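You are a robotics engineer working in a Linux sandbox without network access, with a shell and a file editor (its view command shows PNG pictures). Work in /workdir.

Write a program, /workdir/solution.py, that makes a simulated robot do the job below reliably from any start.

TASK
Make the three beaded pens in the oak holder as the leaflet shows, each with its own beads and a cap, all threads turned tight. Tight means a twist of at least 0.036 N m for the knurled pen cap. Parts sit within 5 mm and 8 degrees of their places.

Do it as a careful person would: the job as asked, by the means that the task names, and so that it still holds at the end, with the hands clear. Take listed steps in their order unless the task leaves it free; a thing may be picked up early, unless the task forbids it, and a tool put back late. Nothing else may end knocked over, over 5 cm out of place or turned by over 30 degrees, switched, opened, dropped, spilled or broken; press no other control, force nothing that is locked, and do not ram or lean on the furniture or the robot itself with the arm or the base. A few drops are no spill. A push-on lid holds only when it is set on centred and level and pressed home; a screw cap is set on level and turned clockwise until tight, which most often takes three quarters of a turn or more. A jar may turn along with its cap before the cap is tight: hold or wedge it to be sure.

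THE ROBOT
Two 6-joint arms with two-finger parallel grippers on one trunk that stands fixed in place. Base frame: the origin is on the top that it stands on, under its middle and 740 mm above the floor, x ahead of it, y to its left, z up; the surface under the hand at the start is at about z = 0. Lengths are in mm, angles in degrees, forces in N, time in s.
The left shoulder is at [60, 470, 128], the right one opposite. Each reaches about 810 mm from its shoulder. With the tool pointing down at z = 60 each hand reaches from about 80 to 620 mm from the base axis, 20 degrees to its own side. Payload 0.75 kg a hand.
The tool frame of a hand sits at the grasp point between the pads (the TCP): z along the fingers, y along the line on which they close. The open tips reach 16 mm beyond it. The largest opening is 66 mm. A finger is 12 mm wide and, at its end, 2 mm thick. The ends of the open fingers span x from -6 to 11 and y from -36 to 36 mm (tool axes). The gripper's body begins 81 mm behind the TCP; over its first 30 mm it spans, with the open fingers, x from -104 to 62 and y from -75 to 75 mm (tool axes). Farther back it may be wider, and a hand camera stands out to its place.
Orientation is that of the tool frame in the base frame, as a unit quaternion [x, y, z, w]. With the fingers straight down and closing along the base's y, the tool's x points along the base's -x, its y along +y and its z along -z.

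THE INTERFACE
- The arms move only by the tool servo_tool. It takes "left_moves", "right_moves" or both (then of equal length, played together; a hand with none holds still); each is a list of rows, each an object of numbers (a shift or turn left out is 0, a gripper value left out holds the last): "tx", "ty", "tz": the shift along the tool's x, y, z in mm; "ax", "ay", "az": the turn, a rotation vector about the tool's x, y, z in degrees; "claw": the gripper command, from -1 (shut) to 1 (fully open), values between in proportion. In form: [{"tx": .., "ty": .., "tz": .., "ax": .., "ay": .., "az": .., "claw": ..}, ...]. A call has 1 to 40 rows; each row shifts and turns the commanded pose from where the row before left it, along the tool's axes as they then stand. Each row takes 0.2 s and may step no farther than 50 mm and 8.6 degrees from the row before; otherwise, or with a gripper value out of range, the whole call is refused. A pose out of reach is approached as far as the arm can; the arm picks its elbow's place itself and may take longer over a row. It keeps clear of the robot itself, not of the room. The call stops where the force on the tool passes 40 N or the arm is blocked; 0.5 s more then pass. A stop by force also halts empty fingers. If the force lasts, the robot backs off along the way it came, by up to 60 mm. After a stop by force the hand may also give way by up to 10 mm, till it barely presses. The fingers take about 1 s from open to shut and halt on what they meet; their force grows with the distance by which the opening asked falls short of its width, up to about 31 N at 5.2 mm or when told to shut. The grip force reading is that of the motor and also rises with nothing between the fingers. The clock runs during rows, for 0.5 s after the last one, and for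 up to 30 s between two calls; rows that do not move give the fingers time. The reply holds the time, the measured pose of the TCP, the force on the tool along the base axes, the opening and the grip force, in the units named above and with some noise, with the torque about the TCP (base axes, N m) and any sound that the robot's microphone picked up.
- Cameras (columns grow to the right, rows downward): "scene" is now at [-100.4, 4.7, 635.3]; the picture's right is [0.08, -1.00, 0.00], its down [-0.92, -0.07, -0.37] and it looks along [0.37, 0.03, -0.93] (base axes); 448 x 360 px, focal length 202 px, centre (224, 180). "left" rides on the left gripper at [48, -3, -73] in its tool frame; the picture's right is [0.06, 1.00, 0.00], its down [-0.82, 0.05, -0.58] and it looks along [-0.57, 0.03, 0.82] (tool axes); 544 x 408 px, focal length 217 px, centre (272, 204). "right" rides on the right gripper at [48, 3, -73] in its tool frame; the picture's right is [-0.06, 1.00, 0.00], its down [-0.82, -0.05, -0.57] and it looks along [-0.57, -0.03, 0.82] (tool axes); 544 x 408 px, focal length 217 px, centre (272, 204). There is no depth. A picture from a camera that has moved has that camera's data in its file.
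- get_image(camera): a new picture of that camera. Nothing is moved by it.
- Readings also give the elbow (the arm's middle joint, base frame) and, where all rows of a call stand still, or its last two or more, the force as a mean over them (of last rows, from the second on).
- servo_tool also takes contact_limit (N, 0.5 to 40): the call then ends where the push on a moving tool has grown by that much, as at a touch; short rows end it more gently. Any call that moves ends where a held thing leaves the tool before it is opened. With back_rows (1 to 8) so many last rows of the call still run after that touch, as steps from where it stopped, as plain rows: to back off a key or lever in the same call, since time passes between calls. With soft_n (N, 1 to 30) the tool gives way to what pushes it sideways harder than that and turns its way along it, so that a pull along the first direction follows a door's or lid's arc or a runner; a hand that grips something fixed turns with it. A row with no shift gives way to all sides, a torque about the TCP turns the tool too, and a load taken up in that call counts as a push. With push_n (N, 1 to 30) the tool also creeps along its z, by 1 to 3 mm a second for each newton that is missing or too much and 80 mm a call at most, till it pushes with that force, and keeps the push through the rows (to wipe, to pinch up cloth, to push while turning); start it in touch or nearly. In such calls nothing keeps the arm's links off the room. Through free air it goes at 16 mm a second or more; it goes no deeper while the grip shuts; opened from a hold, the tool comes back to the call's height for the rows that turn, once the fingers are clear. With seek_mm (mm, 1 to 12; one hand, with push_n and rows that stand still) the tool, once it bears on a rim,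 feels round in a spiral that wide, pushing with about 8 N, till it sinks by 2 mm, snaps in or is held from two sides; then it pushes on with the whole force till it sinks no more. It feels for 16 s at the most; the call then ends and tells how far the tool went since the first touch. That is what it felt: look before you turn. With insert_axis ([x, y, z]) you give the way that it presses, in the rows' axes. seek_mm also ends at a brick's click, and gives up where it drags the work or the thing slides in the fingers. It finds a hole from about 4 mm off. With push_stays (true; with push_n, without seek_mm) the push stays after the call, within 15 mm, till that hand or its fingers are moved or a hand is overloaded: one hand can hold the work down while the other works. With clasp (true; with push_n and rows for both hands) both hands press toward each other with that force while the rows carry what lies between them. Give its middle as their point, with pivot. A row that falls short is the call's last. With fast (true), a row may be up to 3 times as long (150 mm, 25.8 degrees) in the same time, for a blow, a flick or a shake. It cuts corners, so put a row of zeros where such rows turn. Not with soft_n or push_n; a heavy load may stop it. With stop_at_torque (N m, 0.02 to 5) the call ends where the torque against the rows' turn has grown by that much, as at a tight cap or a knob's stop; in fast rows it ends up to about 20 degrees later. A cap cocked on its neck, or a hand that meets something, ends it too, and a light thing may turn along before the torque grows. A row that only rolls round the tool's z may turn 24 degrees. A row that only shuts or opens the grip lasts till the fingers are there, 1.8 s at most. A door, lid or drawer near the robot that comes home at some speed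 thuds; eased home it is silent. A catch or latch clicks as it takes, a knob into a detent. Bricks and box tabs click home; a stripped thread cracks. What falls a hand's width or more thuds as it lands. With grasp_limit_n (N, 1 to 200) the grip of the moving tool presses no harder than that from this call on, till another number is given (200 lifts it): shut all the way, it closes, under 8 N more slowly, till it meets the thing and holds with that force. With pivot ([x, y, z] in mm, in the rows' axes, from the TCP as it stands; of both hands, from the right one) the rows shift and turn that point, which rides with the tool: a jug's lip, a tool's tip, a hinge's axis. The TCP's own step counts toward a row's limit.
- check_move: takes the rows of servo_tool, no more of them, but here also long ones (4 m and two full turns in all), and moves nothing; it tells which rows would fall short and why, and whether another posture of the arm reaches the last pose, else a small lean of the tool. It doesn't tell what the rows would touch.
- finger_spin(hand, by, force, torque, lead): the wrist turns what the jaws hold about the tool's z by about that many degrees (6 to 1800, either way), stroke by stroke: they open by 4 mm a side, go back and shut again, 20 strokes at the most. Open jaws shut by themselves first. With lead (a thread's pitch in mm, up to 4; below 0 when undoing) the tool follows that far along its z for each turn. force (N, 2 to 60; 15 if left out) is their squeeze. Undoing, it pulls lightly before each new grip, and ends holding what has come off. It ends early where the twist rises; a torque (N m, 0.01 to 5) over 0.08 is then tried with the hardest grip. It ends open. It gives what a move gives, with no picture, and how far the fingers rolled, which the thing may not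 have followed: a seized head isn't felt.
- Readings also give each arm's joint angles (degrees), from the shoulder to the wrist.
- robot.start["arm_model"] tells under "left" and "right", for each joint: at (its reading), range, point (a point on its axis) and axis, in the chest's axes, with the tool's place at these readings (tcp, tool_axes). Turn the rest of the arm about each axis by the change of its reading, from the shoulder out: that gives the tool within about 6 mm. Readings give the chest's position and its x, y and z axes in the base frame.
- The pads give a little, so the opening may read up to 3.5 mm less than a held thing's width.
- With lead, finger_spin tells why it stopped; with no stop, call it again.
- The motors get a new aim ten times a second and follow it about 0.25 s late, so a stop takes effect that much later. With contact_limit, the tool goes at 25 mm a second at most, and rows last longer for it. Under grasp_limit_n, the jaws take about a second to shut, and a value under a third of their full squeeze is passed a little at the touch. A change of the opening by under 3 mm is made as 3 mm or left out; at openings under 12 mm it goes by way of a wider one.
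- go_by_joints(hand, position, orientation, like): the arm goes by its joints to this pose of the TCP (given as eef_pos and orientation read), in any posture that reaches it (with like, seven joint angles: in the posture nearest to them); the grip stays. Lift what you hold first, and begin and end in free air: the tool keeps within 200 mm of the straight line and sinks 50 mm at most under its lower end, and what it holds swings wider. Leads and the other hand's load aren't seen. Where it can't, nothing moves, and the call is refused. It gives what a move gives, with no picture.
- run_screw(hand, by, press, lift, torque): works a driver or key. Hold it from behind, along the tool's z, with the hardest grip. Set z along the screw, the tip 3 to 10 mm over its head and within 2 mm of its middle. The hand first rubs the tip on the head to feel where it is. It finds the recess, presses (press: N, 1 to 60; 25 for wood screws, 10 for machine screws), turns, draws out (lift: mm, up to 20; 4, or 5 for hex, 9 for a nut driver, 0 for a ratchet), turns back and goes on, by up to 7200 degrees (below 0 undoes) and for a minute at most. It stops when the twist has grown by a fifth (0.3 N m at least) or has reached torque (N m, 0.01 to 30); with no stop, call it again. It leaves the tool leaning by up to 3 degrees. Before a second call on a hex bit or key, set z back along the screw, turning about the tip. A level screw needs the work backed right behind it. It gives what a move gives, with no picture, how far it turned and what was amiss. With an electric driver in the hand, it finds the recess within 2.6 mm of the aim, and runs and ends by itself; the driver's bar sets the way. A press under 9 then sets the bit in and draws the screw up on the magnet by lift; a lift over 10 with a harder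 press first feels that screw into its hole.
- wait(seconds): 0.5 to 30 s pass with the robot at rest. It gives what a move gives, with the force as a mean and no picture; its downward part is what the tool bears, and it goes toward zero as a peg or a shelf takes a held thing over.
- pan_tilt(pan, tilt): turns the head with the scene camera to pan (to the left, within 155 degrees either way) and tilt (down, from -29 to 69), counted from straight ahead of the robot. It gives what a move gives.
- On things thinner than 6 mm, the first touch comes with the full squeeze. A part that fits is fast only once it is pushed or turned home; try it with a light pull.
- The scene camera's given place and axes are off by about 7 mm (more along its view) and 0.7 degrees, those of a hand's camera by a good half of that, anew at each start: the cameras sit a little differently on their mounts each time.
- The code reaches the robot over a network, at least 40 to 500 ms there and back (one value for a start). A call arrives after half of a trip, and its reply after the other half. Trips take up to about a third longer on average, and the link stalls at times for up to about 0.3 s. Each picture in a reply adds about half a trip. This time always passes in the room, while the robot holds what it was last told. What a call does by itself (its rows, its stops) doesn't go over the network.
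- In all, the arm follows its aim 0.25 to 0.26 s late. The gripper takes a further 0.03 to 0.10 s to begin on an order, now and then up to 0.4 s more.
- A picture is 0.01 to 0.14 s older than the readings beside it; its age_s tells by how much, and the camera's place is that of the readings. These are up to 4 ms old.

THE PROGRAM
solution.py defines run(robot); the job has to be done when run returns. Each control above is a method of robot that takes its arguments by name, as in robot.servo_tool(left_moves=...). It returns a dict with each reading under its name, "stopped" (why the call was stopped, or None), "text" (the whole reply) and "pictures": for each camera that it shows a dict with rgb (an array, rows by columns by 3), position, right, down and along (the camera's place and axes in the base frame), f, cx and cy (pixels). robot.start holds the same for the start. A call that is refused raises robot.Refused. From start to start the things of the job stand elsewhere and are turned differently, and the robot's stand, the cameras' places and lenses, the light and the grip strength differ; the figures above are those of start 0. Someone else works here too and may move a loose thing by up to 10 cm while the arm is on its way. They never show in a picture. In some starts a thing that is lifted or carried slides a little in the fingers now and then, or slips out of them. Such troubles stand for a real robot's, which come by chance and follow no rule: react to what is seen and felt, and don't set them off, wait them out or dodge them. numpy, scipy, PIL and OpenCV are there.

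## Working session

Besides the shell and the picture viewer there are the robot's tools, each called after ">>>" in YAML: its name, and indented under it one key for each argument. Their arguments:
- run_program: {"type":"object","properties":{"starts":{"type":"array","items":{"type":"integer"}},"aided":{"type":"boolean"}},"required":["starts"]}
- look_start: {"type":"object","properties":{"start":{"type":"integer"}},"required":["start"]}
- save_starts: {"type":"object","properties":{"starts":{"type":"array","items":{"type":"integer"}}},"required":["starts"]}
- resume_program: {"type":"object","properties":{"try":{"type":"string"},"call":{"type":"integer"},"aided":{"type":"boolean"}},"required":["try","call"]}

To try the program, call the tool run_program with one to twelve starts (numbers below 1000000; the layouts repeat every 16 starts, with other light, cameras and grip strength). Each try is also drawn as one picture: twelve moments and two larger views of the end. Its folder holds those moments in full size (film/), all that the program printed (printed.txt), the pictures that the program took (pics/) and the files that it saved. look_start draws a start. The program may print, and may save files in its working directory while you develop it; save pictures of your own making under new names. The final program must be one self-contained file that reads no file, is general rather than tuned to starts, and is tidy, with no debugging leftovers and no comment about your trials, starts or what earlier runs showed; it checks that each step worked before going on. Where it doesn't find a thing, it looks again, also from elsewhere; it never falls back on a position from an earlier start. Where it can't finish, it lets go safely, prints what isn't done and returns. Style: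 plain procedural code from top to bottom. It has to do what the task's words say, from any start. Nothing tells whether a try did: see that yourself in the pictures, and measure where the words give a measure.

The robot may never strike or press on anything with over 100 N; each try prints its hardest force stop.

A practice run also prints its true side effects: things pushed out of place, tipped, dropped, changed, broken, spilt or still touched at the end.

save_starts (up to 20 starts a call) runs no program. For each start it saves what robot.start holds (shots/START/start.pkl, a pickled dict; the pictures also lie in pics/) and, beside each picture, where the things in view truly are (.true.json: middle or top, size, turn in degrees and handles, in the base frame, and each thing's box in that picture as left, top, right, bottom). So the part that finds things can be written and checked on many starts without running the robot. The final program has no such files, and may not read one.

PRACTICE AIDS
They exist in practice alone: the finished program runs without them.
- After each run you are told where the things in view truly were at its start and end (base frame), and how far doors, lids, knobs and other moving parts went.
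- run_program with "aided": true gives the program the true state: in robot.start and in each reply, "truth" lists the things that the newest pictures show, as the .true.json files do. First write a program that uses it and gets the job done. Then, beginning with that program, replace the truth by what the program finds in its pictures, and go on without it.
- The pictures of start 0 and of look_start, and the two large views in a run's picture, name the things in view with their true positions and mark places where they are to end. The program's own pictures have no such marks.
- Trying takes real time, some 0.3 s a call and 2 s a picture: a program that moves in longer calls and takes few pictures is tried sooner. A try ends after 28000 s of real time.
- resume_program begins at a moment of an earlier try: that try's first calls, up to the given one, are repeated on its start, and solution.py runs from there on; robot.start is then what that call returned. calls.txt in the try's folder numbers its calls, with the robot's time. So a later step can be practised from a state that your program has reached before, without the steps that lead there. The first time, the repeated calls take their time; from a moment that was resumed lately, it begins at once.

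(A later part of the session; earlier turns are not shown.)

```bash
cd /workdir; cat src/b_room.py src/c_see.py
```

```text
# ---------------------------------------------------------------- keeping clear

BODY = np.r_[grid(np.linspace(-30, 25, 4), np.linspace(-75, 75, 11), [-81, -111]),
             grid([45, 62], [-12, 12], [-74, -92]),
             grid([-55, -70, -86], [-30, -10, 10, 30], [-95]), grid([-104], [-30, -10, 10, 30], [-112, -131, -150]),
             grid([-80, -45, 35], [-35, 0, 35], [-140, -170]), grid([-45, 45], [-45, 0, 45], [-200])]
LEAFLET = 470  # it leans back from somewhere beyond this line
SHOULDERS = [hand + ' shoulder' for hand in HANDS]


def outline(hand, width):
    """Points all over a hand and what it holds, in the tool's frame."""
    back, across, outer, side = grid([0, 8, 16, 26, 36, 48, 64, 80], [0, .5, 1], [0, 1], [-1, 1]).T
    x = -1 - .35 * back + across * (9.7 + .7 * back)
    y = width / 2 + outer * (2 + .4 * np.minimum(back, 50))
    return np.r_[np.c_[x, y * side, 16 - back], BODY, STATE[hand]['load']]


def block(name, place, top, radius=0., half=(0., 0.), yaw=0.):
    """Note an upright box with rounded corners as being in the way."""
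    STATE['blocks'][name] = (place[0], place[1], np.radians(yaw), half[0], half[1], radius, top)


def gaps(points, spare=()):
    """The distance of each point from each noted box."""
    x, y, z = points.T[:, :, None]
    bx, by, yaw, length, breadth, radius, top = np.array([b for name, b in STATE['blocks'].items() if name not in spare]).T
    along = np.abs((x - bx) * np.cos(yaw) + (y - by) * np.sin(yaw)) - length
    across = np.abs((y - by) * np.cos(yaw) - (x - bx) * np.sin(yaw)) - breadth
    beside = np.hypot(np.maximum(along, 0), np.maximum(across, 0)) + np.minimum(np.maximum(along, across), 0) - radius
    return np.maximum(beside, z - top)


def clearances(hand, path, width, spare=()):
    """How near the hand comes, on a path of joint angles, to each noted box, the table, the walls and the leaflet."""
    shape = outline(hand, width)
    points = np.array([place + shape @ axes.T for place, axes in (true_pose(hand, q) for q in path)])
    x, y, z = points.transpose(2, 0, 1)
    room = [z[:, shape[:, 2] < -25].min() - 8, 590 - np.abs(y).max(), (LEAFLET + z / 2 - x).min()]
    return np.r_[gaps(points.reshape(-1, 3), spare).min(0), room]


def travel(hand, goal, width=None, spare=()):
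    """Go to the joint angles goal: up as far as need be, across, and down."""
    start, jaws = read_joints(hand), max(opening(hand), width or 0)
    wanted = np.minimum(clearances(hand, [start, goal], jaws, spare), 18) - 2
    far = norm(forward(hand, goal)[0] - forward(hand, start)[0]) > 60 or np.abs(goal - start).max() > 20
    routes = []
    for bow, height in grid([0, 12, 25, 40], [0, 60, 110, 180, 215, 250, 290]):
        up, down = upward(hand, start, height), upward(hand, goal, height)[::-1]
        across = by_joints(hand, up[-1], down[0], bow)
        lowest = min(true_pose(hand, q)[0][2] for q in across)
        route = up[1:] + across + down[1:]
        routes.append((min((clearances(hand, route, jaws, spare) - wanted).min(), lowest - 52 * far, 0), -len(routes), route))
        if routes[-1][0] == 0:
            break
    if max(routes)[0] < -3: out('tight route', hand, max(routes)[:2], forward(hand, start)[0], forward(hand, goal)[0])  #DEV
    drive(hand, max(routes)[2], width)
    STATE[hand]['sag'] = STATE[hand]['sag'] + np.clip(goal - read_joints(hand), -.5, .5) / 3


def viewpoint(hand, target, axes, spot):
    """Joint angles at which the target is at a given spot of the tool's frame."""
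    return joints_for(hand, target - axes @ spot, axes)


def choose(hand, target, spots, options, width, spare=(), least=1):
    """Of (drawback, axes) options, the best axes with which the target can be at each of some spots of the tool's frame."""
    best, chosen, now = -np.inf, None, read_joints(hand)
    for drawback, axes in options:
        postures = [viewpoint(hand, target, axes, spot) for spot in spots]
        slack = min(map(leeway, postures))
        if slack > 2.5 and np.ptp(postures, axis=0).max() < 60:
            *gap, leaflet = clearances(hand, postures, width, spare)
            room = min(*gap, leaflet + max(0, target[0] + 25 - LEAFLET - target[2] / 2))
            score = min(room, 16) + min(leaflet, 0) / 3 + min(slack, 15) / 3 - np.abs(postures[0] - now).max() / 100
            score += STATE['chance'].random() - drawback
            if room > least and score > best:
                best, chosen = score, axes
    if chosen is None:
        raise NoWay('the %s hand has no way to %s' % (hand, np.round(target)))
    return chosen


def park(hand, width=None):
    travel(hand, joints_for(hand, SHOULDER[hand] + [270, -35 * SIDE[hand], 140], grip_axes(180)), width)
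    if STATE['busy'] == hand:
        STATE['busy'] = None


def use(hand):
    """Make way for a hand."""
    if STATE['busy'] not in (None, hand):
        park(STATE['busy'])
    STATE['busy'] = hand
    return hand


# ---------------------------------------------------------------- pictures

def mount(side):
    """Nominal place and axes (right, down, along) of a hand's camera in the tool's frame."""
    axes = [[.059 * side, -.8168, -.5738], [.9983, .0484 * side, .034 * side], [0, -.575, .8182]]
    return np.array([47.75, -2.9 * side, -73.4]), Rotation.from_matrix(axes).as_matrix()


MOUNT = {hand: mount(SIDE[hand]) for hand in HANDS}
TIP_FAR, TIP_NEAR = np.array([-1.08, -.07, 15.1]), np.array([8.63, .38, 16.64])  # corners of a finger's end
EDGE_FAR, EDGE_NEAR = np.array([-.373, .106, -1]), np.array([.188, .476, -1])  # its edges from there on


def take(camera):
    """A new picture, with the camera's pose as the robot gives it."""
    reply = STATE['robot'].get_image(camera=camera)
    log_pic(camera, reply)  #DEV
    return as_view(camera, reply['pictures'][camera])


def as_view(camera, picture):
    axes = Rotation.from_matrix(np.transpose([picture['right'], picture['down'], picture['along']])).as_matrix()
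    view = dict(image=picture['rgb'].astype(np.float32), place=np.array(picture['position'], float), axes=axes,
                focus=picture['f'], centre=np.array([picture['cx'], picture['cy']]) - .5)
    if camera in HANDS:
        tool_axes = axes @ MOUNT[camera][1].T
        tool_place = view['place'] - STATE[camera]['eye_shift'] - tool_axes @ MOUNT[camera][0]
        view.update(hand=camera, joints=inverse(camera, tool_place, tool_axes), opening=opening(camera))
    return view


def placed(view):
    """The view with the pose that its camera truly had."""
    arm = STATE[view['hand']]
    place, axes = true_pose(view['hand'], view['joints'])
    return dict(view, tool=(place, axes), place=place + axes @ arm['eye'], axes=axes @ arm['eye_axes'])


def in_tool(view):
    """The view with its camera's pose in the tool's frame."""
    return dict(view, place=STATE[view['hand']]['eye'], axes=STATE[view['hand']]['eye_axes'])


def project(view, points):
    local = (points - view['place']) @ view['axes']
    return local[..., :2] / np.maximum(local[..., 2:], 1) * view['focus'] + view['centre']


def ray(view, pixels):
    flat = (np.asarray(pixels, float) - view['centre']) / view['focus']
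    return unit(np.concatenate([flat, np.ones_like(flat[..., :1])], -1) @ view['axes'].T)


def at_height(view, pixels, height):
    way = ray(view, pixels)
    return view['place'] + way * (height - view['place'][2]) / np.minimum(way[..., 2:], -.05)


def sample(image, pixels):
    """The picture's values at any array of pixels; zero outside."""
    flat = pixels.reshape(-1, 2).astype(np.float32)
    padded = np.zeros((-len(flat) % 1000 + len(flat), 2), np.float32)
    padded[:len(flat)] = flat
    values = cv2.remap(image, padded.reshape(-1, 1000, 2), None, cv2.INTER_LINEAR)
    return values.reshape(len(padded), -1)[:len(flat)].reshape(pixels.shape[:-1] + image.shape[2:])


def unhidden(view):
    """One where the picture is clear of the fingers and of its own border, else zero."""
    free = np.zeros(view['image'].shape[:2], np.float32)
    free[3:-3, 3:-3] = 1
    if 'hand' in view:
        knee = TIP_NEAR + 44 * EDGE_NEAR
        finger = np.array([TIP_FAR + 80 * EDGE_FAR, TIP_FAR, TIP_NEAR, knee, knee + [7, 45, -6], [-31, 90, -65]])
        for side in (-1, 1):
            corners = project(in_tool(view), (finger + [0, view['opening'] / 2, 0]) * [1, side, 1]).round().astype(np.int32)
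            cv2.fillPoly(free, [corners], 0)
            cv2.polylines(free, [corners], True, 0, 5)
    return free


def whitest(images):
    """The colour that the white table has in these pictures."""
    pixels = np.concatenate([image[::4, ::4].reshape(-1, 3) for image in images])
    pixels = pixels[pixels.max(1) < 252]
    return np.median(pixels[pixels.min(1) > np.percentile(pixels.min(1), 75)], 0)


def look(hand):
    """A new picture of a calibrated hand camera, in which white is one."""
    view = placed(take(hand))
    return dict(view, image=view['image'] / STATE[hand]['white'], free=unhidden(view))


def look_at(hand, target, axes, spot, width=None):
    """A picture with the target at a given spot of the tool's frame."""
    travel(hand, viewpoint(hand, target, axes, spot), width)
    return look(hand)


def edge(start, end, inside, count):
    """Points along a straight edge, with its direction and a point on the inner side."""
    start, end = np.array(start, float), np.array(end, float)
    points = start + np.linspace(.06, .94, count)[:, None] * (end - start)
    return np.stack([points, np.tile(unit(end - start), (count, 1)), np.tile(inside, (count, 1))])


def find_edges(view, values, edges, reach):
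    """Where the values fall off outward near a model's edges: model points, pixels found and their normals."""
    points, ways, insides = edges
    pixels = project(view, points)
    along = unit(project(view, points + ways / 10) - pixels)
    normals = along[:, ::-1] * [1, -1]
    normals *= np.sign(((pixels - project(view, insides)) * normals).sum(1))[:, None]
    steps = np.arange(-reach - 1.5, reach + 1.6, .5)
    lines = pixels[:, None] + steps[:, None] * normals[:, None]
    profile = np.mean([sample(values, lines + k * along[:, None]) for k in (-.7, 0, .7)], 0)
    fall, steps = profile[:, :-4] - profile[:, 4:], steps[2:-2]
    best = np.argmax(fall[:, 1:-1] * np.exp(-.5 * (steps[1:-1] / reach) ** 2), 1) + 1
    before, peak, after = (fall[np.arange(len(best)), best + k] for k in (-1, 0, 1))
    shift = steps[best] + np.clip((before - after) / np.minimum(before - 2 * peak + after, -1e-6), -2, 2) / 4
    found = pixels + shift[:, None] * normals
    good = (peak > .15) & (sample(view['free'], pixels) > .99) & (sample(view['free'], found) > .99)
    return points[good], found[good], normals[good]


def misfit(view, points, found, normals):
    return ((project(view, points) - found) * normals).sum(1)


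# ---------------------------------------------------------------- the holder

HALF_LENGTH, HALF_WIDTH, HOLDER_TOP, PITCH, HOLE = 95, 35, 45, 60, 6.7
STRIPE_END, STRIPE_FRONT, STRIPE_BACK = 80, -31, -25


def tints(view):
    """How much each pixel looks like the holder's wood, its red stripe and its dark holes."""
    red, green, blue = view['image'].transpose(2, 0, 1)
    return [(red - blue) / .35, (red - 2 * green + blue) / .5, -red / .4]


def from_holder(view, holder):
    """The view with its camera's pose in the frame of a holder at (x, y, yaw)."""
    back = rot_z(-holder[2])
    return dict(view, place=back @ (view['place'] - [holder[0], holder[1], 0]), axes=back @ view['axes'])


def holder_edges(eye):
    """The holder's outline as seen from a place in its own frame, the edges of its stripe and those of its holes."""
    corners = np.array([[-1, -1], [1, -1], [1, 1], [-1, 1]]) * [HALF_LENGTH, HALF_WIDTH]
    facing = [(eye[:2] - corner) @ level(90 * k - 90)[:2] > 0 for k, corner in enumerate(corners)]
    wood, middle = [], [0, 0, HOLDER_TOP / 2]
    for k, corner in enumerate(corners):
        height = 0 if facing[k] else HOLDER_TOP
        wood.append(edge([*corner, height], [*corners[k - 3], height], middle, 8 if k % 2 else 16))
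        if facing[k] != facing[k - 1]:
            wood.append(edge([*corner, 0], [*corner, HOLDER_TOP], middle, 5))
    middle = [0, (STRIPE_FRONT + STRIPE_BACK) / 2, HOLDER_TOP]
    stripe = [edge([-STRIPE_END, y, HOLDER_TOP], [STRIPE_END, y, HOLDER_TOP], middle, 12) for y in (STRIPE_FRONT, STRIPE_BACK)]
    stripe += [edge([x, middle[1] - 1, HOLDER_TOP], [x, middle[1] + 1, HOLDER_TOP], middle, 2) for x in (-STRIPE_END, STRIPE_END)]
    ring = np.array([level(angle) for angle in range(0, 360, 30)])
    holes = [np.stack([[x, 0, HOLDER_TOP] + HOLE * ring, np.cross(UP, ring), [x, 0, HOLDER_TOP] + 0 * ring]) for x in (-PITCH, 0, PITCH)]
    return [np.concatenate(edges, 1) for edges in (wood, stripe, holes)]


def spot_holder(view, near, span, yaws):
    """The rough pose (x, y, yaw) of the holder within span of a place, and how well it matches."""
    steps = np.arange(-span - 120, span + 121, 3)
    ground = grid(near[0] + steps, near[1] + steps, [0]).reshape(len(steps), len(steps), 3)
    red, green, blue = cv2.blur(view['image'], (3, 3)).transpose(2, 0, 1)
    wood = np.clip(((red - blue) / (red + blue + .1) - .16) / .08, -1, 1) * view['free']
    wood = np.minimum(*(sample(wood, project(view, ground + height * UP)) for height in (4, HOLDER_TOP - 2)))
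    patch, fits = grid(np.arange(-120, 121, 3), np.arange(-120, 121, 3), [0]), []
    for yaw in yaws:
        beyond = (np.abs(patch @ rot_z(yaw))[:, :2] - [HALF_LENGTH, HALF_WIDTH]).max(1).reshape(81, 81)
        template = (np.where(beyond < 0, 1, -1. * (beyond < 14)) / (beyond < 0).sum()).astype(np.float32)
        scores = cv2.matchTemplate(wood, template, cv2.TM_CCORR)
        row, column = np.unravel_index(scores.argmax(), scores.shape)
        fits.append((scores.max(), *ground[row + 40, column + 40, :2], yaw))
    score, *holder = max(fits)
    return np.array(holder), score


def stripe_side(views, holder):
    """The holder's pose, turned by half a turn if its stripe is on the other side."""
    def redness(pose):
        band = grid(np.arange(-60, 61, 5), np.arange(-36, -19), [HOLDER_TOP])
        return sum(sample(tints(view)[1] * view['free'], project(from_holder(view, pose), band)).reshape(25, -1).max(1).sum()
                   for view in views)
    return max((holder, holder + [0, 0, 180]), key=redness)


def match_holder(view, holder, reach):
    """The holder's edges that are found near where they should be: those of wood, stripe and holes."""
    local = from_holder(view, holder)
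    return [find_edges(local, values, edges, reach) for values, edges in zip(tints(view), holder_edges(local['place']))]


def fit_holder(views, holder):
    """The holder's pose near a given one that fits the pictures best, and how many edges per picture agree with it."""
    def misfits(trial, matches):
        return np.concatenate([(trial - holder) / 3] + [misfit(from_holder(view, trial), *found) + spread for view, match in zip(views, matches)
                                                         for found, spread in zip(match, STATE[view['hand']]['spread'])])
    fitted = holder
    for reach in (8, 4, 2):
        matches = [match_holder(view, fitted, reach)[:1 if reach > 6 else 2] for view in views]
        fitted = least_squares(misfits, fitted, args=(matches,), loss='soft_l1', f_scale=reach / 5).x
    return fitted, (np.abs(misfits(fitted, matches)) < 1.5).sum() / len(views)


def note_holder(holder):
    STATE['holder'] = holder
    block('holder', holder, HOLDER_TOP, 2, (HALF_LENGTH, HALF_WIDTH), holder[2])
    for colour in STATE['done']:
        block(colour + ' pen', socket(colour), 154, 11)


def socket(colour):
    """The place on the table under the holder's hole for a pen."""
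    x, y, yaw = STATE['holder']
    return np.array([x, y, 0]) + PITCH * (list(DESIGN).index(colour) - 1) * level(yaw)


def find_holder(hand):
    """Measure the holder anew from where all of it is in view, until two measurements agree."""
    spot, last = np.array([0, 0, 185]), STATE['holder']
    tag('holder')  #DEV
    for attempt in range(4):
        target = np.array([*last[:2], 20])
        options = [(10 * abs(level(yaw - last[2])[0]) + abs(lean - 10) / 4, grip_axes(yaw, lean)) for yaw in YAWS for lean in (-5, 10, 25)]
        view = look_at(hand, target, choose(hand, target, [spot], options, opening(hand)), spot)
        holder, agreeing = fit_holder([view], spot_holder(view, last, 130, last[2] + np.arange(-60, 61, 5))[0])
        out('find holder', holder - last, agreeing)  #DEV
        if agreeing > 45:
            note_holder(holder)
            if norm(holder - last) < 2.5:
                return
            last = holder
    raise Trouble('the holder was not found')


# ---------------------------------------------------------------- calibration

def finger_edges(width):
    one = np.concatenate([edge(TIP_FAR, TIP_NEAR, TIP_FAR + 10 * EDGE_NEAR, 8)[:, 1:-1],
                          edge(TIP_FAR, TIP_FAR + 50 * EDGE_FAR, TIP_NEAR + 20 * EDGE_NEAR, 20),
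                          edge(TIP_NEAR, TIP_NEAR + 40 * EDGE_NEAR, TIP_FAR + 20 * EDGE_FAR, 20)], 1)
    one[::2, :, 1] += width / 2
    return np.concatenate([one, one * [1, -1, 1]], 1)


def set_errors(hand, errors):
    """Take on errors of the joints' zeros, of the shoulder's place, and of the camera's place and axes."""
    STATE[hand].update(zero=errors[:6], shift=errors[6:9], eye=MOUNT[hand][0] + errors[9:12],
                       eye_axes=turn(errors[12:15]) @ MOUNT[hand][1], spread=errors[15:18])


def match_fingers(views):
    """Find the camera's place from the fingers, the only thing that stays dark in all its pictures."""
    hand = views[0]['hand']
    dark = -np.percentile([view['image'].mean(2) for view in views], 85, axis=0).astype(np.float32) / .8
    view = dict(views[0], free=np.pad(np.ones(np.subtract(dark.shape, 12), np.float32), 6))
    edges = finger_edges(view['opening'])
    for reach in (24, 16, 10, 6, 3, 2):
        found = find_edges(in_tool(view), dark, edges, reach)
        fit = least_squares(lambda eye: np.r_[misfit(dict(in_tool(view), place=eye), *found), (eye - MOUNT[hand][0]) / 10],
                            STATE[hand]['eye'], loss='soft_l1', f_scale=reach / 8)
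        STATE[hand]['eye'] = fit.x
    return found


def adjust(views, holder):
    """Fit the errors of both arms and the holder's pose to pictures of the holder. Returns the pose and the misfit."""
    fingers, unknowns = {}, np.r_[np.zeros(36), holder]
    for k, hand in enumerate(HANDS):
        set_errors(hand, np.zeros(18))
        own = [view for view in views if view['hand'] == hand]
        STATE[hand]['white'] = whitest([view['image'] for view in own])
        for view in own:
            view['image'] = view['image'] / STATE[hand]['white']
        fingers[hand] = own[0], match_fingers(own)
        unknowns[18 * k + 9:18 * k + 12] = STATE[hand]['eye'] - MOUNT[hand][0]
        for view in own:
            view['free'] = unhidden(view)
    likely = np.r_[np.tile([2.5] * 6 + [2, 2, .7] + [10] * 3 + [.4] * 3 + [1] * 3, 2), 30, 30, 10]
    start = np.r_[np.zeros(36), holder]

    def misfits(unknowns, matches, noise):
        for k, hand in enumerate(HANDS):
            set_errors(hand, unknowns[18 * k:18 * k + 18])
        parts = [(unknowns - start) / likely * 2] + [misfit(in_tool(view), *found) / .4 for view, found in fingers.values()]
        for view, match in zip(views, matches):
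            local = from_holder(placed(view), unknowns[36:])
            parts += [(misfit(local, *found) + spread) / noise for found, spread in zip(match, STATE[view['hand']]['spread'])]
        return np.concatenate(parts)

    corners = grid([-60, -60, 60, 60], [-20, 20], [HOLDER_TOP / 2])
    matches = []
    for view in map(placed, views):
        rough = spot_holder(view, holder, 75, holder[2] + np.arange(-16, 17, 4))[0]
        matches.append([(corners, project(from_holder(view, rough), corners), np.repeat(np.tile(np.eye(2), (2, 1)), 2, 0))])
    for reach in (24, 12, 6, 3, 2):
        if reach < 24:
            matches = [match_holder(placed(view), unknowns[36:], reach)[:1 if reach > 6 else 3] for view in views]
        unknowns = least_squares(misfits, unknowns, args=(matches, reach / 5), loss='soft_l1', x_scale=likely, max_nfev=12).x
        rest = misfits(unknowns, matches, 1)
        if reach == 12:
            unknowns[36:] = start[36:] = stripe_side([placed(view) for view in views], unknowns[36:])
    return unknowns[36:], np.percentile(np.abs(rest), 80), len(rest) / len(views)


def calibration_postures(hand, target, count):
    """Postures, as unlike each other as may be, from which the hand's camera sees the target."""
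    options = []
    for yaw, lean, distance in grid(np.arange(0, 360, 20), [-35, -15, 10, 30], [150, 200]):
        q = viewpoint(hand, target, grip_axes(yaw, lean), [10, 0, distance])
        if leeway(q) > 4 and clearances(hand, [q], 66).min() > 12:
            options.append(q)
    options = np.array(options)
    scaled = options / (options.std(0) + 5)
    chosen = [int(options[:, 5].argmin())]
    while len(chosen) < count:
        chosen.append(int(norm(scaled[:, None] - scaled[chosen]).min(1).argmax()))
    return sorted(options[chosen], key=lambda q: q[5] + q[3] / 2)


def overview():
    """A picture of the whole table from the head."""
    STATE['reply'] = STATE['robot'].pan_tilt(pan=0., tilt=58.)
    view = take('scene')
    return dict(view, image=view['image'] / whitest([view['image']]), free=unhidden(view))


def note_clutter(scene):
    """Keep clear of any large coloured thing on the table but the holder."""
    image = scene['image']
    ground = at_height(scene, grid(np.arange(image.shape[0]), np.arange(image.shape[1]))[:, ::-1], 15).reshape(image.shape)
    coloured = (np.ptp(image, axis=2) > .3 * image.max(2) + .03) & (np.abs(ground[..., :2] - [270, 0]) < [230, 700]).all(2)
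    labels, count = ndimage.label(ndimage.binary_opening(ndimage.binary_closing(coloured), iterations=3))
    for label in range(1, count + 1):
        place, size, yaw = cv2.minAreaRect(ground[labels == label][:, :2].astype(np.float32))
        if min(size) > 50 and norm(place - STATE['holder'][:2]) > 90:
            block('clutter %d' % label, place, 95, 20, np.divide(size, 2) - 20, yaw)


def calibrate():
    """Measure the holder, and with it how far the arms and their cameras are from what they read."""
    block('head pole', [0, 0], 700, 65)
    block('the unknown', [300, 0], 150, 900)
    for hand in HANDS:
        block(hand + ' shoulder', SHOULDER[hand], 190, 102)
        park(hand, 66)
    for attempt in range(3):
        scene = overview()
        holder, score = spot_holder(scene, [330, 0], 210, np.arange(0, 180, 5))
        out('scene holder', holder, score, tshow('holder'))  #DEV
        views = []
        for hand in HANDS:
            for q in calibration_postures(hand, np.array([*holder[:2], 30]), 9):
                travel(hand, q)
                views.append(take(hand))
            park(hand)
        holder, rest, count = adjust(views, holder)
        out('adjust', holder, rest, count, *[STATE[h][k] for h in HANDS for k in ('zero', 'shift', 'eye', 'spread')])  #DEV
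        if rest < .8 and count > 50:
            note_holder(holder)
            note_clutter(scene)
            return
    raise Trouble('the holder could not be measured')
```

```bash
cd /workdir; cat src/d_parts.py src/e_survey.py
```

```text
# ---------------------------------------------------------------- beads and caps

LEAN = 29  # of a hand whose camera is straight above what it holds
HELD = np.array([3., 0, 10])  # where the middle of a bead or cap is held, in the tool's frame
HUES = dict(purple=271, pink=331, red=1, orange=23, brown=22, yellow=49, green=121, blue=226, teal=172)
SHAPES = dict(purple='round', pink='round', black='round', brown='round', white='cube', yellow='cube', blue='cube',
              orange='faceted', red='faceted', green='faceted', cap='cap')
FIELD = grid(np.arange(-20, 560, 1.25), np.arange(-600, 600, 1.25), [12]).reshape(464, 960, 3)


def rings(profile, count, turned=0):
    """Corners of a body with count sides, from the (radius, height) pairs of its profile."""
    return np.array([radius * level(turned + angle) + height * UP
                     for radius, height in profile for angle in np.arange(count) * 360 / count])


CORNERS = dict(round=rings([(np.sqrt(81 - z * z), z) for z in (-8, -6, -3, 0, 3, 6, 8)], 20),
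               cube=np.concatenate([grid(*np.roll([[-8, 8], [-7, 7], [-7, 7]], k, 0)) for k in range(3)]),
               faceted=rings([(6.5, -8), (10, -3.7), (10, 3.7), (6.5, 8)], 6, 30),
               cap=rings([(7, -8), (7, 2), (6.2, 4), (4.7, 6), (2, 7.7)], 20))
LYING = rot_y(90)
RESTING = dict(round=[np.eye(3)],
               cube=[rot_z(yaw) for yaw in range(0, 90, 9)],
               faceted=[rot_z(yaw) for yaw in range(0, 60, 10)] + [rot_z(yaw) @ LYING for yaw in range(0, 180, 10)],
               cap=[np.eye(3)] + [rot_z(yaw) @ LYING for yaw in range(0, 360, 12)])


def ramp(values, low, high):
    return np.clip((values - low) / (high - low), 0, 1)


def likeness(colours, kind):
    """How well colours fit a kind of part, from zero to one."""
    flat = cv2.cvtColor(colours.reshape(-1, 1, 3).astype(np.float32), cv2.COLOR_RGB2HSV)
    hue, saturation, value = np.moveaxis(flat.reshape(colours.shape), -1, 0)
    if kind not in HUES:
        bright = dict(white=ramp(value, .3, .5), cap=ramp(value, .12, .3), black=ramp(value, .36, .24))[kind]
        return bright * ramp(saturation * value, .2, .1)
    strong = dict(orange=ramp(saturation, .6, .7), brown=ramp(saturation, .7, .62) * ramp(value, .75, .62)).get(kind, 1)
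    return ramp(np.abs(wrap(hue - HUES[kind])), 24 if kind in ('green', 'blue', 'purple', 'teal') else 15, 7) * ramp(saturation, .22, .36) * strong


def changes(image, blur):
    """How fast the colours change from pixel to pixel, as a tensor: xx, xy and yy."""
    soft = cv2.GaussianBlur(np.log(image + .12), (0, 0), blur)
    dx, dy = (cv2.Sobel(soft, cv2.CV_32F, *order) / 8 for order in ((1, 0), (0, 1)))
    return np.dstack([(dx * dx).mean(2), (dx * dy).mean(2), (dy * dy).mean(2)])


def edge_strength(tensor, normal):
    """By how much the colours change faster along a normal than across it."""
    x, y = normal[..., 0], normal[..., 1]
    along = tensor[..., 0] * x * x + 2 * tensor[..., 1] * x * y + tensor[..., 2] * y * y
    across = tensor[..., 0] + tensor[..., 2] - along
    return np.maximum(np.sqrt(np.abs(along)) - np.sqrt(np.abs(across)) / 2, 0)


def disc(inner, outer):
    """A kernel that takes the mean over a ring of the table's map."""
    radius = norm(grid(np.arange(-14, 15), np.arange(-14, 15))).reshape(29, 29) * 1.25
    kernel = ((radius >= inner) & (radius <= outer)).astype(np.float32)
    return kernel / kernel.sum()


def chart(views, field):
    """Maps of how much each place of the field looks like each kind of part, and like bare felt."""
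    counts = np.zeros(field.shape[:2], np.float32)
    maps = {kind: counts.copy() for kind in (*SHAPES, 'felt')}
    for view in views:
        seen = norm(field - view['place']) < 1.45 * view['place'][2]
        area = ndimage.find_objects(seen.astype(int))[0]
        pixels = project(view, field[area])
        flat, free = sample(view['image'], pixels), sample(view['free'], pixels)
        tensor, sides = changes(flat, .7), []
        for angle in np.arange(16) * 22.5:
            normal = level(angle)[:2].astype(np.float32)
            strength = edge_strength(tensor, normal)
            shifts = [np.c_[np.eye(2), -normal * radius / 1.25] for radius in (6.8, 8, 9.2, 10.5)]
            sides.append(np.max([cv2.warpAffine(strength, shift, free.shape[::-1]) for shift in shifts], 0))
        outlined = np.sort(sides, 0)[:8].mean(0)
        weight = (ndimage.minimum_filter(free, 17, mode='constant') > .99) * seen[area]
        counts[area] += weight
        maps['felt'][area] += cv2.filter2D(ramp(flat.max(2), .65, .55) * ramp(np.ptp(flat, axis=2), .15, .1), -1, disc(0, 17)) ** 4 * weight
        for kind in SHAPES:
            like = likeness(flat, kind)
            score = cv2.filter2D(like, -1, disc(2.5, 6.5))
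            if kind in HUES:
                score = score - 2 * cv2.filter2D(like, -1, disc(14, 17))
            else:
                score = score ** 3 * np.sqrt(outlined / .1).clip(0, 1.3)
            maps[kind][area] += cv2.dilate(score.clip(0), np.ones((3, 3))) * weight
    return {kind: cv2.GaussianBlur(maps[kind] / (counts + .25), (0, 0), 1.5) for kind in maps}


def silhouette(view, corners, centre):
    """Pixels round a convex body, counted from that of its centre, and the outward normals there."""
    hull = cv2.convexHull((project(view, centre + corners) - project(view, centre)).astype(np.float32))[:, 0]
    sides = np.roll(hull, -1, 0) - hull
    ends = np.cumsum(norm(sides))
    marks = (np.arange(36) + .5) / 36 * ends[-1]
    k = np.searchsorted(ends, marks)
    return hull[k] + sides[k] * (1 - (ends[k] - marks) / norm(sides[k]))[:, None], unit(sides[k, ::-1] * [1, -1])


def fit_part(views, kind, near, span, heights, turns=None):
    """The pose near a place in which a part's outline and colour fit the pictures best."""
    layers = [np.dstack([changes(view['image'], .9), view['free']]) for view in views]
    likes = [likeness(view['image'], kind) for view in views]
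    corners = CORNERS[SHAPES[kind]]

    def best_of(centres, turns):
        fits = []
        for axes in turns:
            clear, colour, shown = np.zeros((3, len(centres)))
            for view, layer, like in zip(views, layers, likes):
                rim, normals = silhouette(view, corners @ axes.T, centres.mean(0))
                middles = project(view, centres)[:, None]
                values = sample(layer, middles + rim)
                clear += (np.sqrt(edge_strength(values, normals).clip(0, .16) / .1) * values[..., 3]).sum(1)
                shown += values[..., 3].sum(1)
                colour += sample(like, middles + .7 * rim[::2]).mean(1) / len(views)
            clear /= np.maximum(shown, 20 * len(views))
            k = np.argmax(clear + colour)
            fits.append(dict(kind=kind, centre=centres[k], axes=axes, clear=clear[k], colour=colour[k]))
        return max(fits, key=lambda fit: fit['clear'] + fit['colour'])

    steps = np.arange(-span, span + .1, 1)
    part = best_of(grid(near[0] + steps, near[1] + steps, heights), turns or RESTING[SHAPES[kind]])
    for step in (.5, .2, .1):
        steps = np.arange(-2, 3) * step
        part = best_of(part['centre'] + grid(steps, steps, 2 * steps if len(heights) > 1 else [0]),
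                       [rot_z(6 * yaw) @ part['axes'] for yaw in steps])
    return part


def find_hole(views, centre, ends):
    """Of the directions in which a bead's hole may end, the one at which a dark spot shows best, and its contrast."""
    across = unit(np.cross(ends, [.8, .6, .013]))
    ring = np.stack([across * c + np.cross(ends, across) * s for c, s, _ in map(level, range(0, 360, 45))], 1)
    total, weights = np.zeros((2, len(ends)))
    for view in views:
        value, toward = view['image'].max(2), unit(view['place'] - centre)
        facing = ends @ toward
        outer = ends * np.sign(facing)[:, None]
        inside = sample(value, project(view, centre + 7.3 * outer[:, None] + 1.1 * ring)).mean(1)
        around = np.percentile(sample(value, project(view, centre + 7.6 * outer[:, None] + 3.9 * ring)), 25, axis=1)
        weight = ramp(np.abs(facing), .35, .7)
        total, weights = total + weight * (around - inside) / (around + .04), weights + weight
    contrast = total / np.maximum(weights, .7)
    return ends[contrast.argmax()], contrast.max()


# ---------------------------------------------------------------- finding things

OUTLOOKS = np.array([[130, 170, 0], [250, 150, 0], [370, 150, 0], [485, 150, 0], [485, 380, 0], [370, 380, 0], [250, 380, 0], [150, 300, 0]])
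PEN_GRIP, PEN_FOOT, ROD_TIP, COLLAR = 82, 69, 143, 89  # heights; the foot's counts down from the grip


def nearer(place):
    return 'left' if place[1] > 0 else 'right'


def look_down(hand, target):
    """A picture of the table around a place, from high above."""
    options = [(8 * abs(level(yaw)[1]) + abs(lean - 12) / 3, grip_axes(yaw, lean)) for yaw in YAWS for lean in (-20, -5, 12, 30)]
    spot = np.array([8, 0, 205])
    return look_at(hand, target, choose(hand, target, [spot], options, 66, least=10), spot, 66)


def find_pen(views, colour, places):
    """Of some places, the one at which an upright pen's barrel shows best, and how well."""
    barrel = rings([(4.5, height) for height in (54, 62, 70, 78)], 6 if len(places) < 9999 else 2)
    total, seen = np.zeros((2, len(places)))
    for view in views:
        pixels = project(view, places[:, None] + barrel)
        total += sample(likeness(view['image'], colour) * view['free'], pixels).mean(1)
        seen += sample(view['free'], pixels).mean(1)
    scores = total / (seen + .3)
    best = (scores > .93 * scores.max()) & (norm(places - places[scores.argmax()]) < 6)
    return places[best | (scores == scores.max())].mean(0), scores.max()


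def note_pens(views):
    """Note where the pens stand that are not yet in the holder, and the block that they stand in."""
    STATE['pens'] = {}
    for colour in DESIGN:
        if colour not in STATE['done']:
            place, score = find_pen(views, colour, FIELD[::3, ::3].reshape(-1, 3) * [1, 1, 0])
            out('pen', colour, place, score, err(colour + ' pen', place))  #DEV
            STATE['blocks'].pop(colour + ' pen', None)
            if score > .35:
                STATE['pens'][colour] = place
                block(colour + ' pen', place, 151, 10)
    if len(STATE['pens']) == len(DESIGN):
        row = sorted(STATE['pens'].values(), key=lambda place: place[1])
        block('pen block', (row[0] + row[-1]) / 2, 46, 5, (90, 15), heading(row[-1] - row[0]))


def note_part(place):
    """A loose part is noted smaller than it is, so that the hand keeps off it where it can."""
    block(('part', *place[:2]), place, place[2] + 3, 3)


def unnote_parts(place, reach):
    """Forget the loose parts near a place."""
    STATE['blocks'] = {name: box for name, box in STATE['blocks'].items() if name[0] != 'part' or norm(box[:2] - place[:2]) > reach}
    STATE['parts'] = {kind: [other for other in places if norm(other - place) > reach] for kind, places in STATE['parts'].items()}


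def free_place(hand):
    """Where a part can be put on the felt, with room all round."""
    places, felt = STATE['felt'][:, :3] + 4 * UP, STATE['felt'][:, 3]
    return places[np.argmax(np.minimum(gaps(places * [1, 1, 0]).min(1), 60) + 100 * felt - norm(places - [310, 260 * SIDE[hand], 16]) / 6)]


def note_parts(views):
    """Note the places where each kind of bead and the caps may lie, the likeliest first."""
    unnote_parts(UP, np.inf)
    solid = [name for name in STATE['blocks'] if name not in ('holder', 'pen block')]
    field = FIELD + HOLDER_TOP * UP * (gaps(FIELD.reshape(-1, 3), solid).min(1) < -2).reshape(*FIELD.shape[:2], 1)
    maps = chart(views, field)
    STATE.update(parts={}, felt=np.c_[FIELD[::4, ::4].reshape(-1, 3), maps.pop('felt')[::4, ::4].ravel()])
    for kind, scores in maps.items():
        peaks = (scores == cv2.dilate(scores, np.ones((17, 17)))) & (scores > .25) & (field[..., 0] < 540)
        found = sorted(zip(scores[peaks], field[peaks]), key=lambda peak: -peak[0])[:8]
        STATE['parts'][kind] = [place for score, place in found if gaps(place[None], SHOULDERS).min() > -2]
        out('found', kind, [(round(float(score), 2), *place.round().tolist()) for score, place in found[:5 if kind in ('cap', 'white', 'black') else 2]])  #DEV
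    for kind, places in STATE['parts'].items():
        for place in places[:3 if kind in ('cap', 'brown') else 1]:
            note_part(place)


def survey():
    """Look over the whole table with both hands, and note what is where."""
    block('the unknown', [300, 0], 150, 900)
    tag('survey')  #DEV
    views = []
    for hand in HANDS:
        use(hand)
        for place in OUTLOOKS * [1, SIDE[hand], 0] + STATE['chance'].uniform(-20, 20, OUTLOOKS.shape) * [1, 1, 0]:
            try:
                views.append(look_down(hand, place))
            except NoWay:
                continue
    del STATE['blocks']['the unknown']
    find_holder(use(nearer(STATE['holder'])))
    note_pens(views)
    note_parts(views)
```

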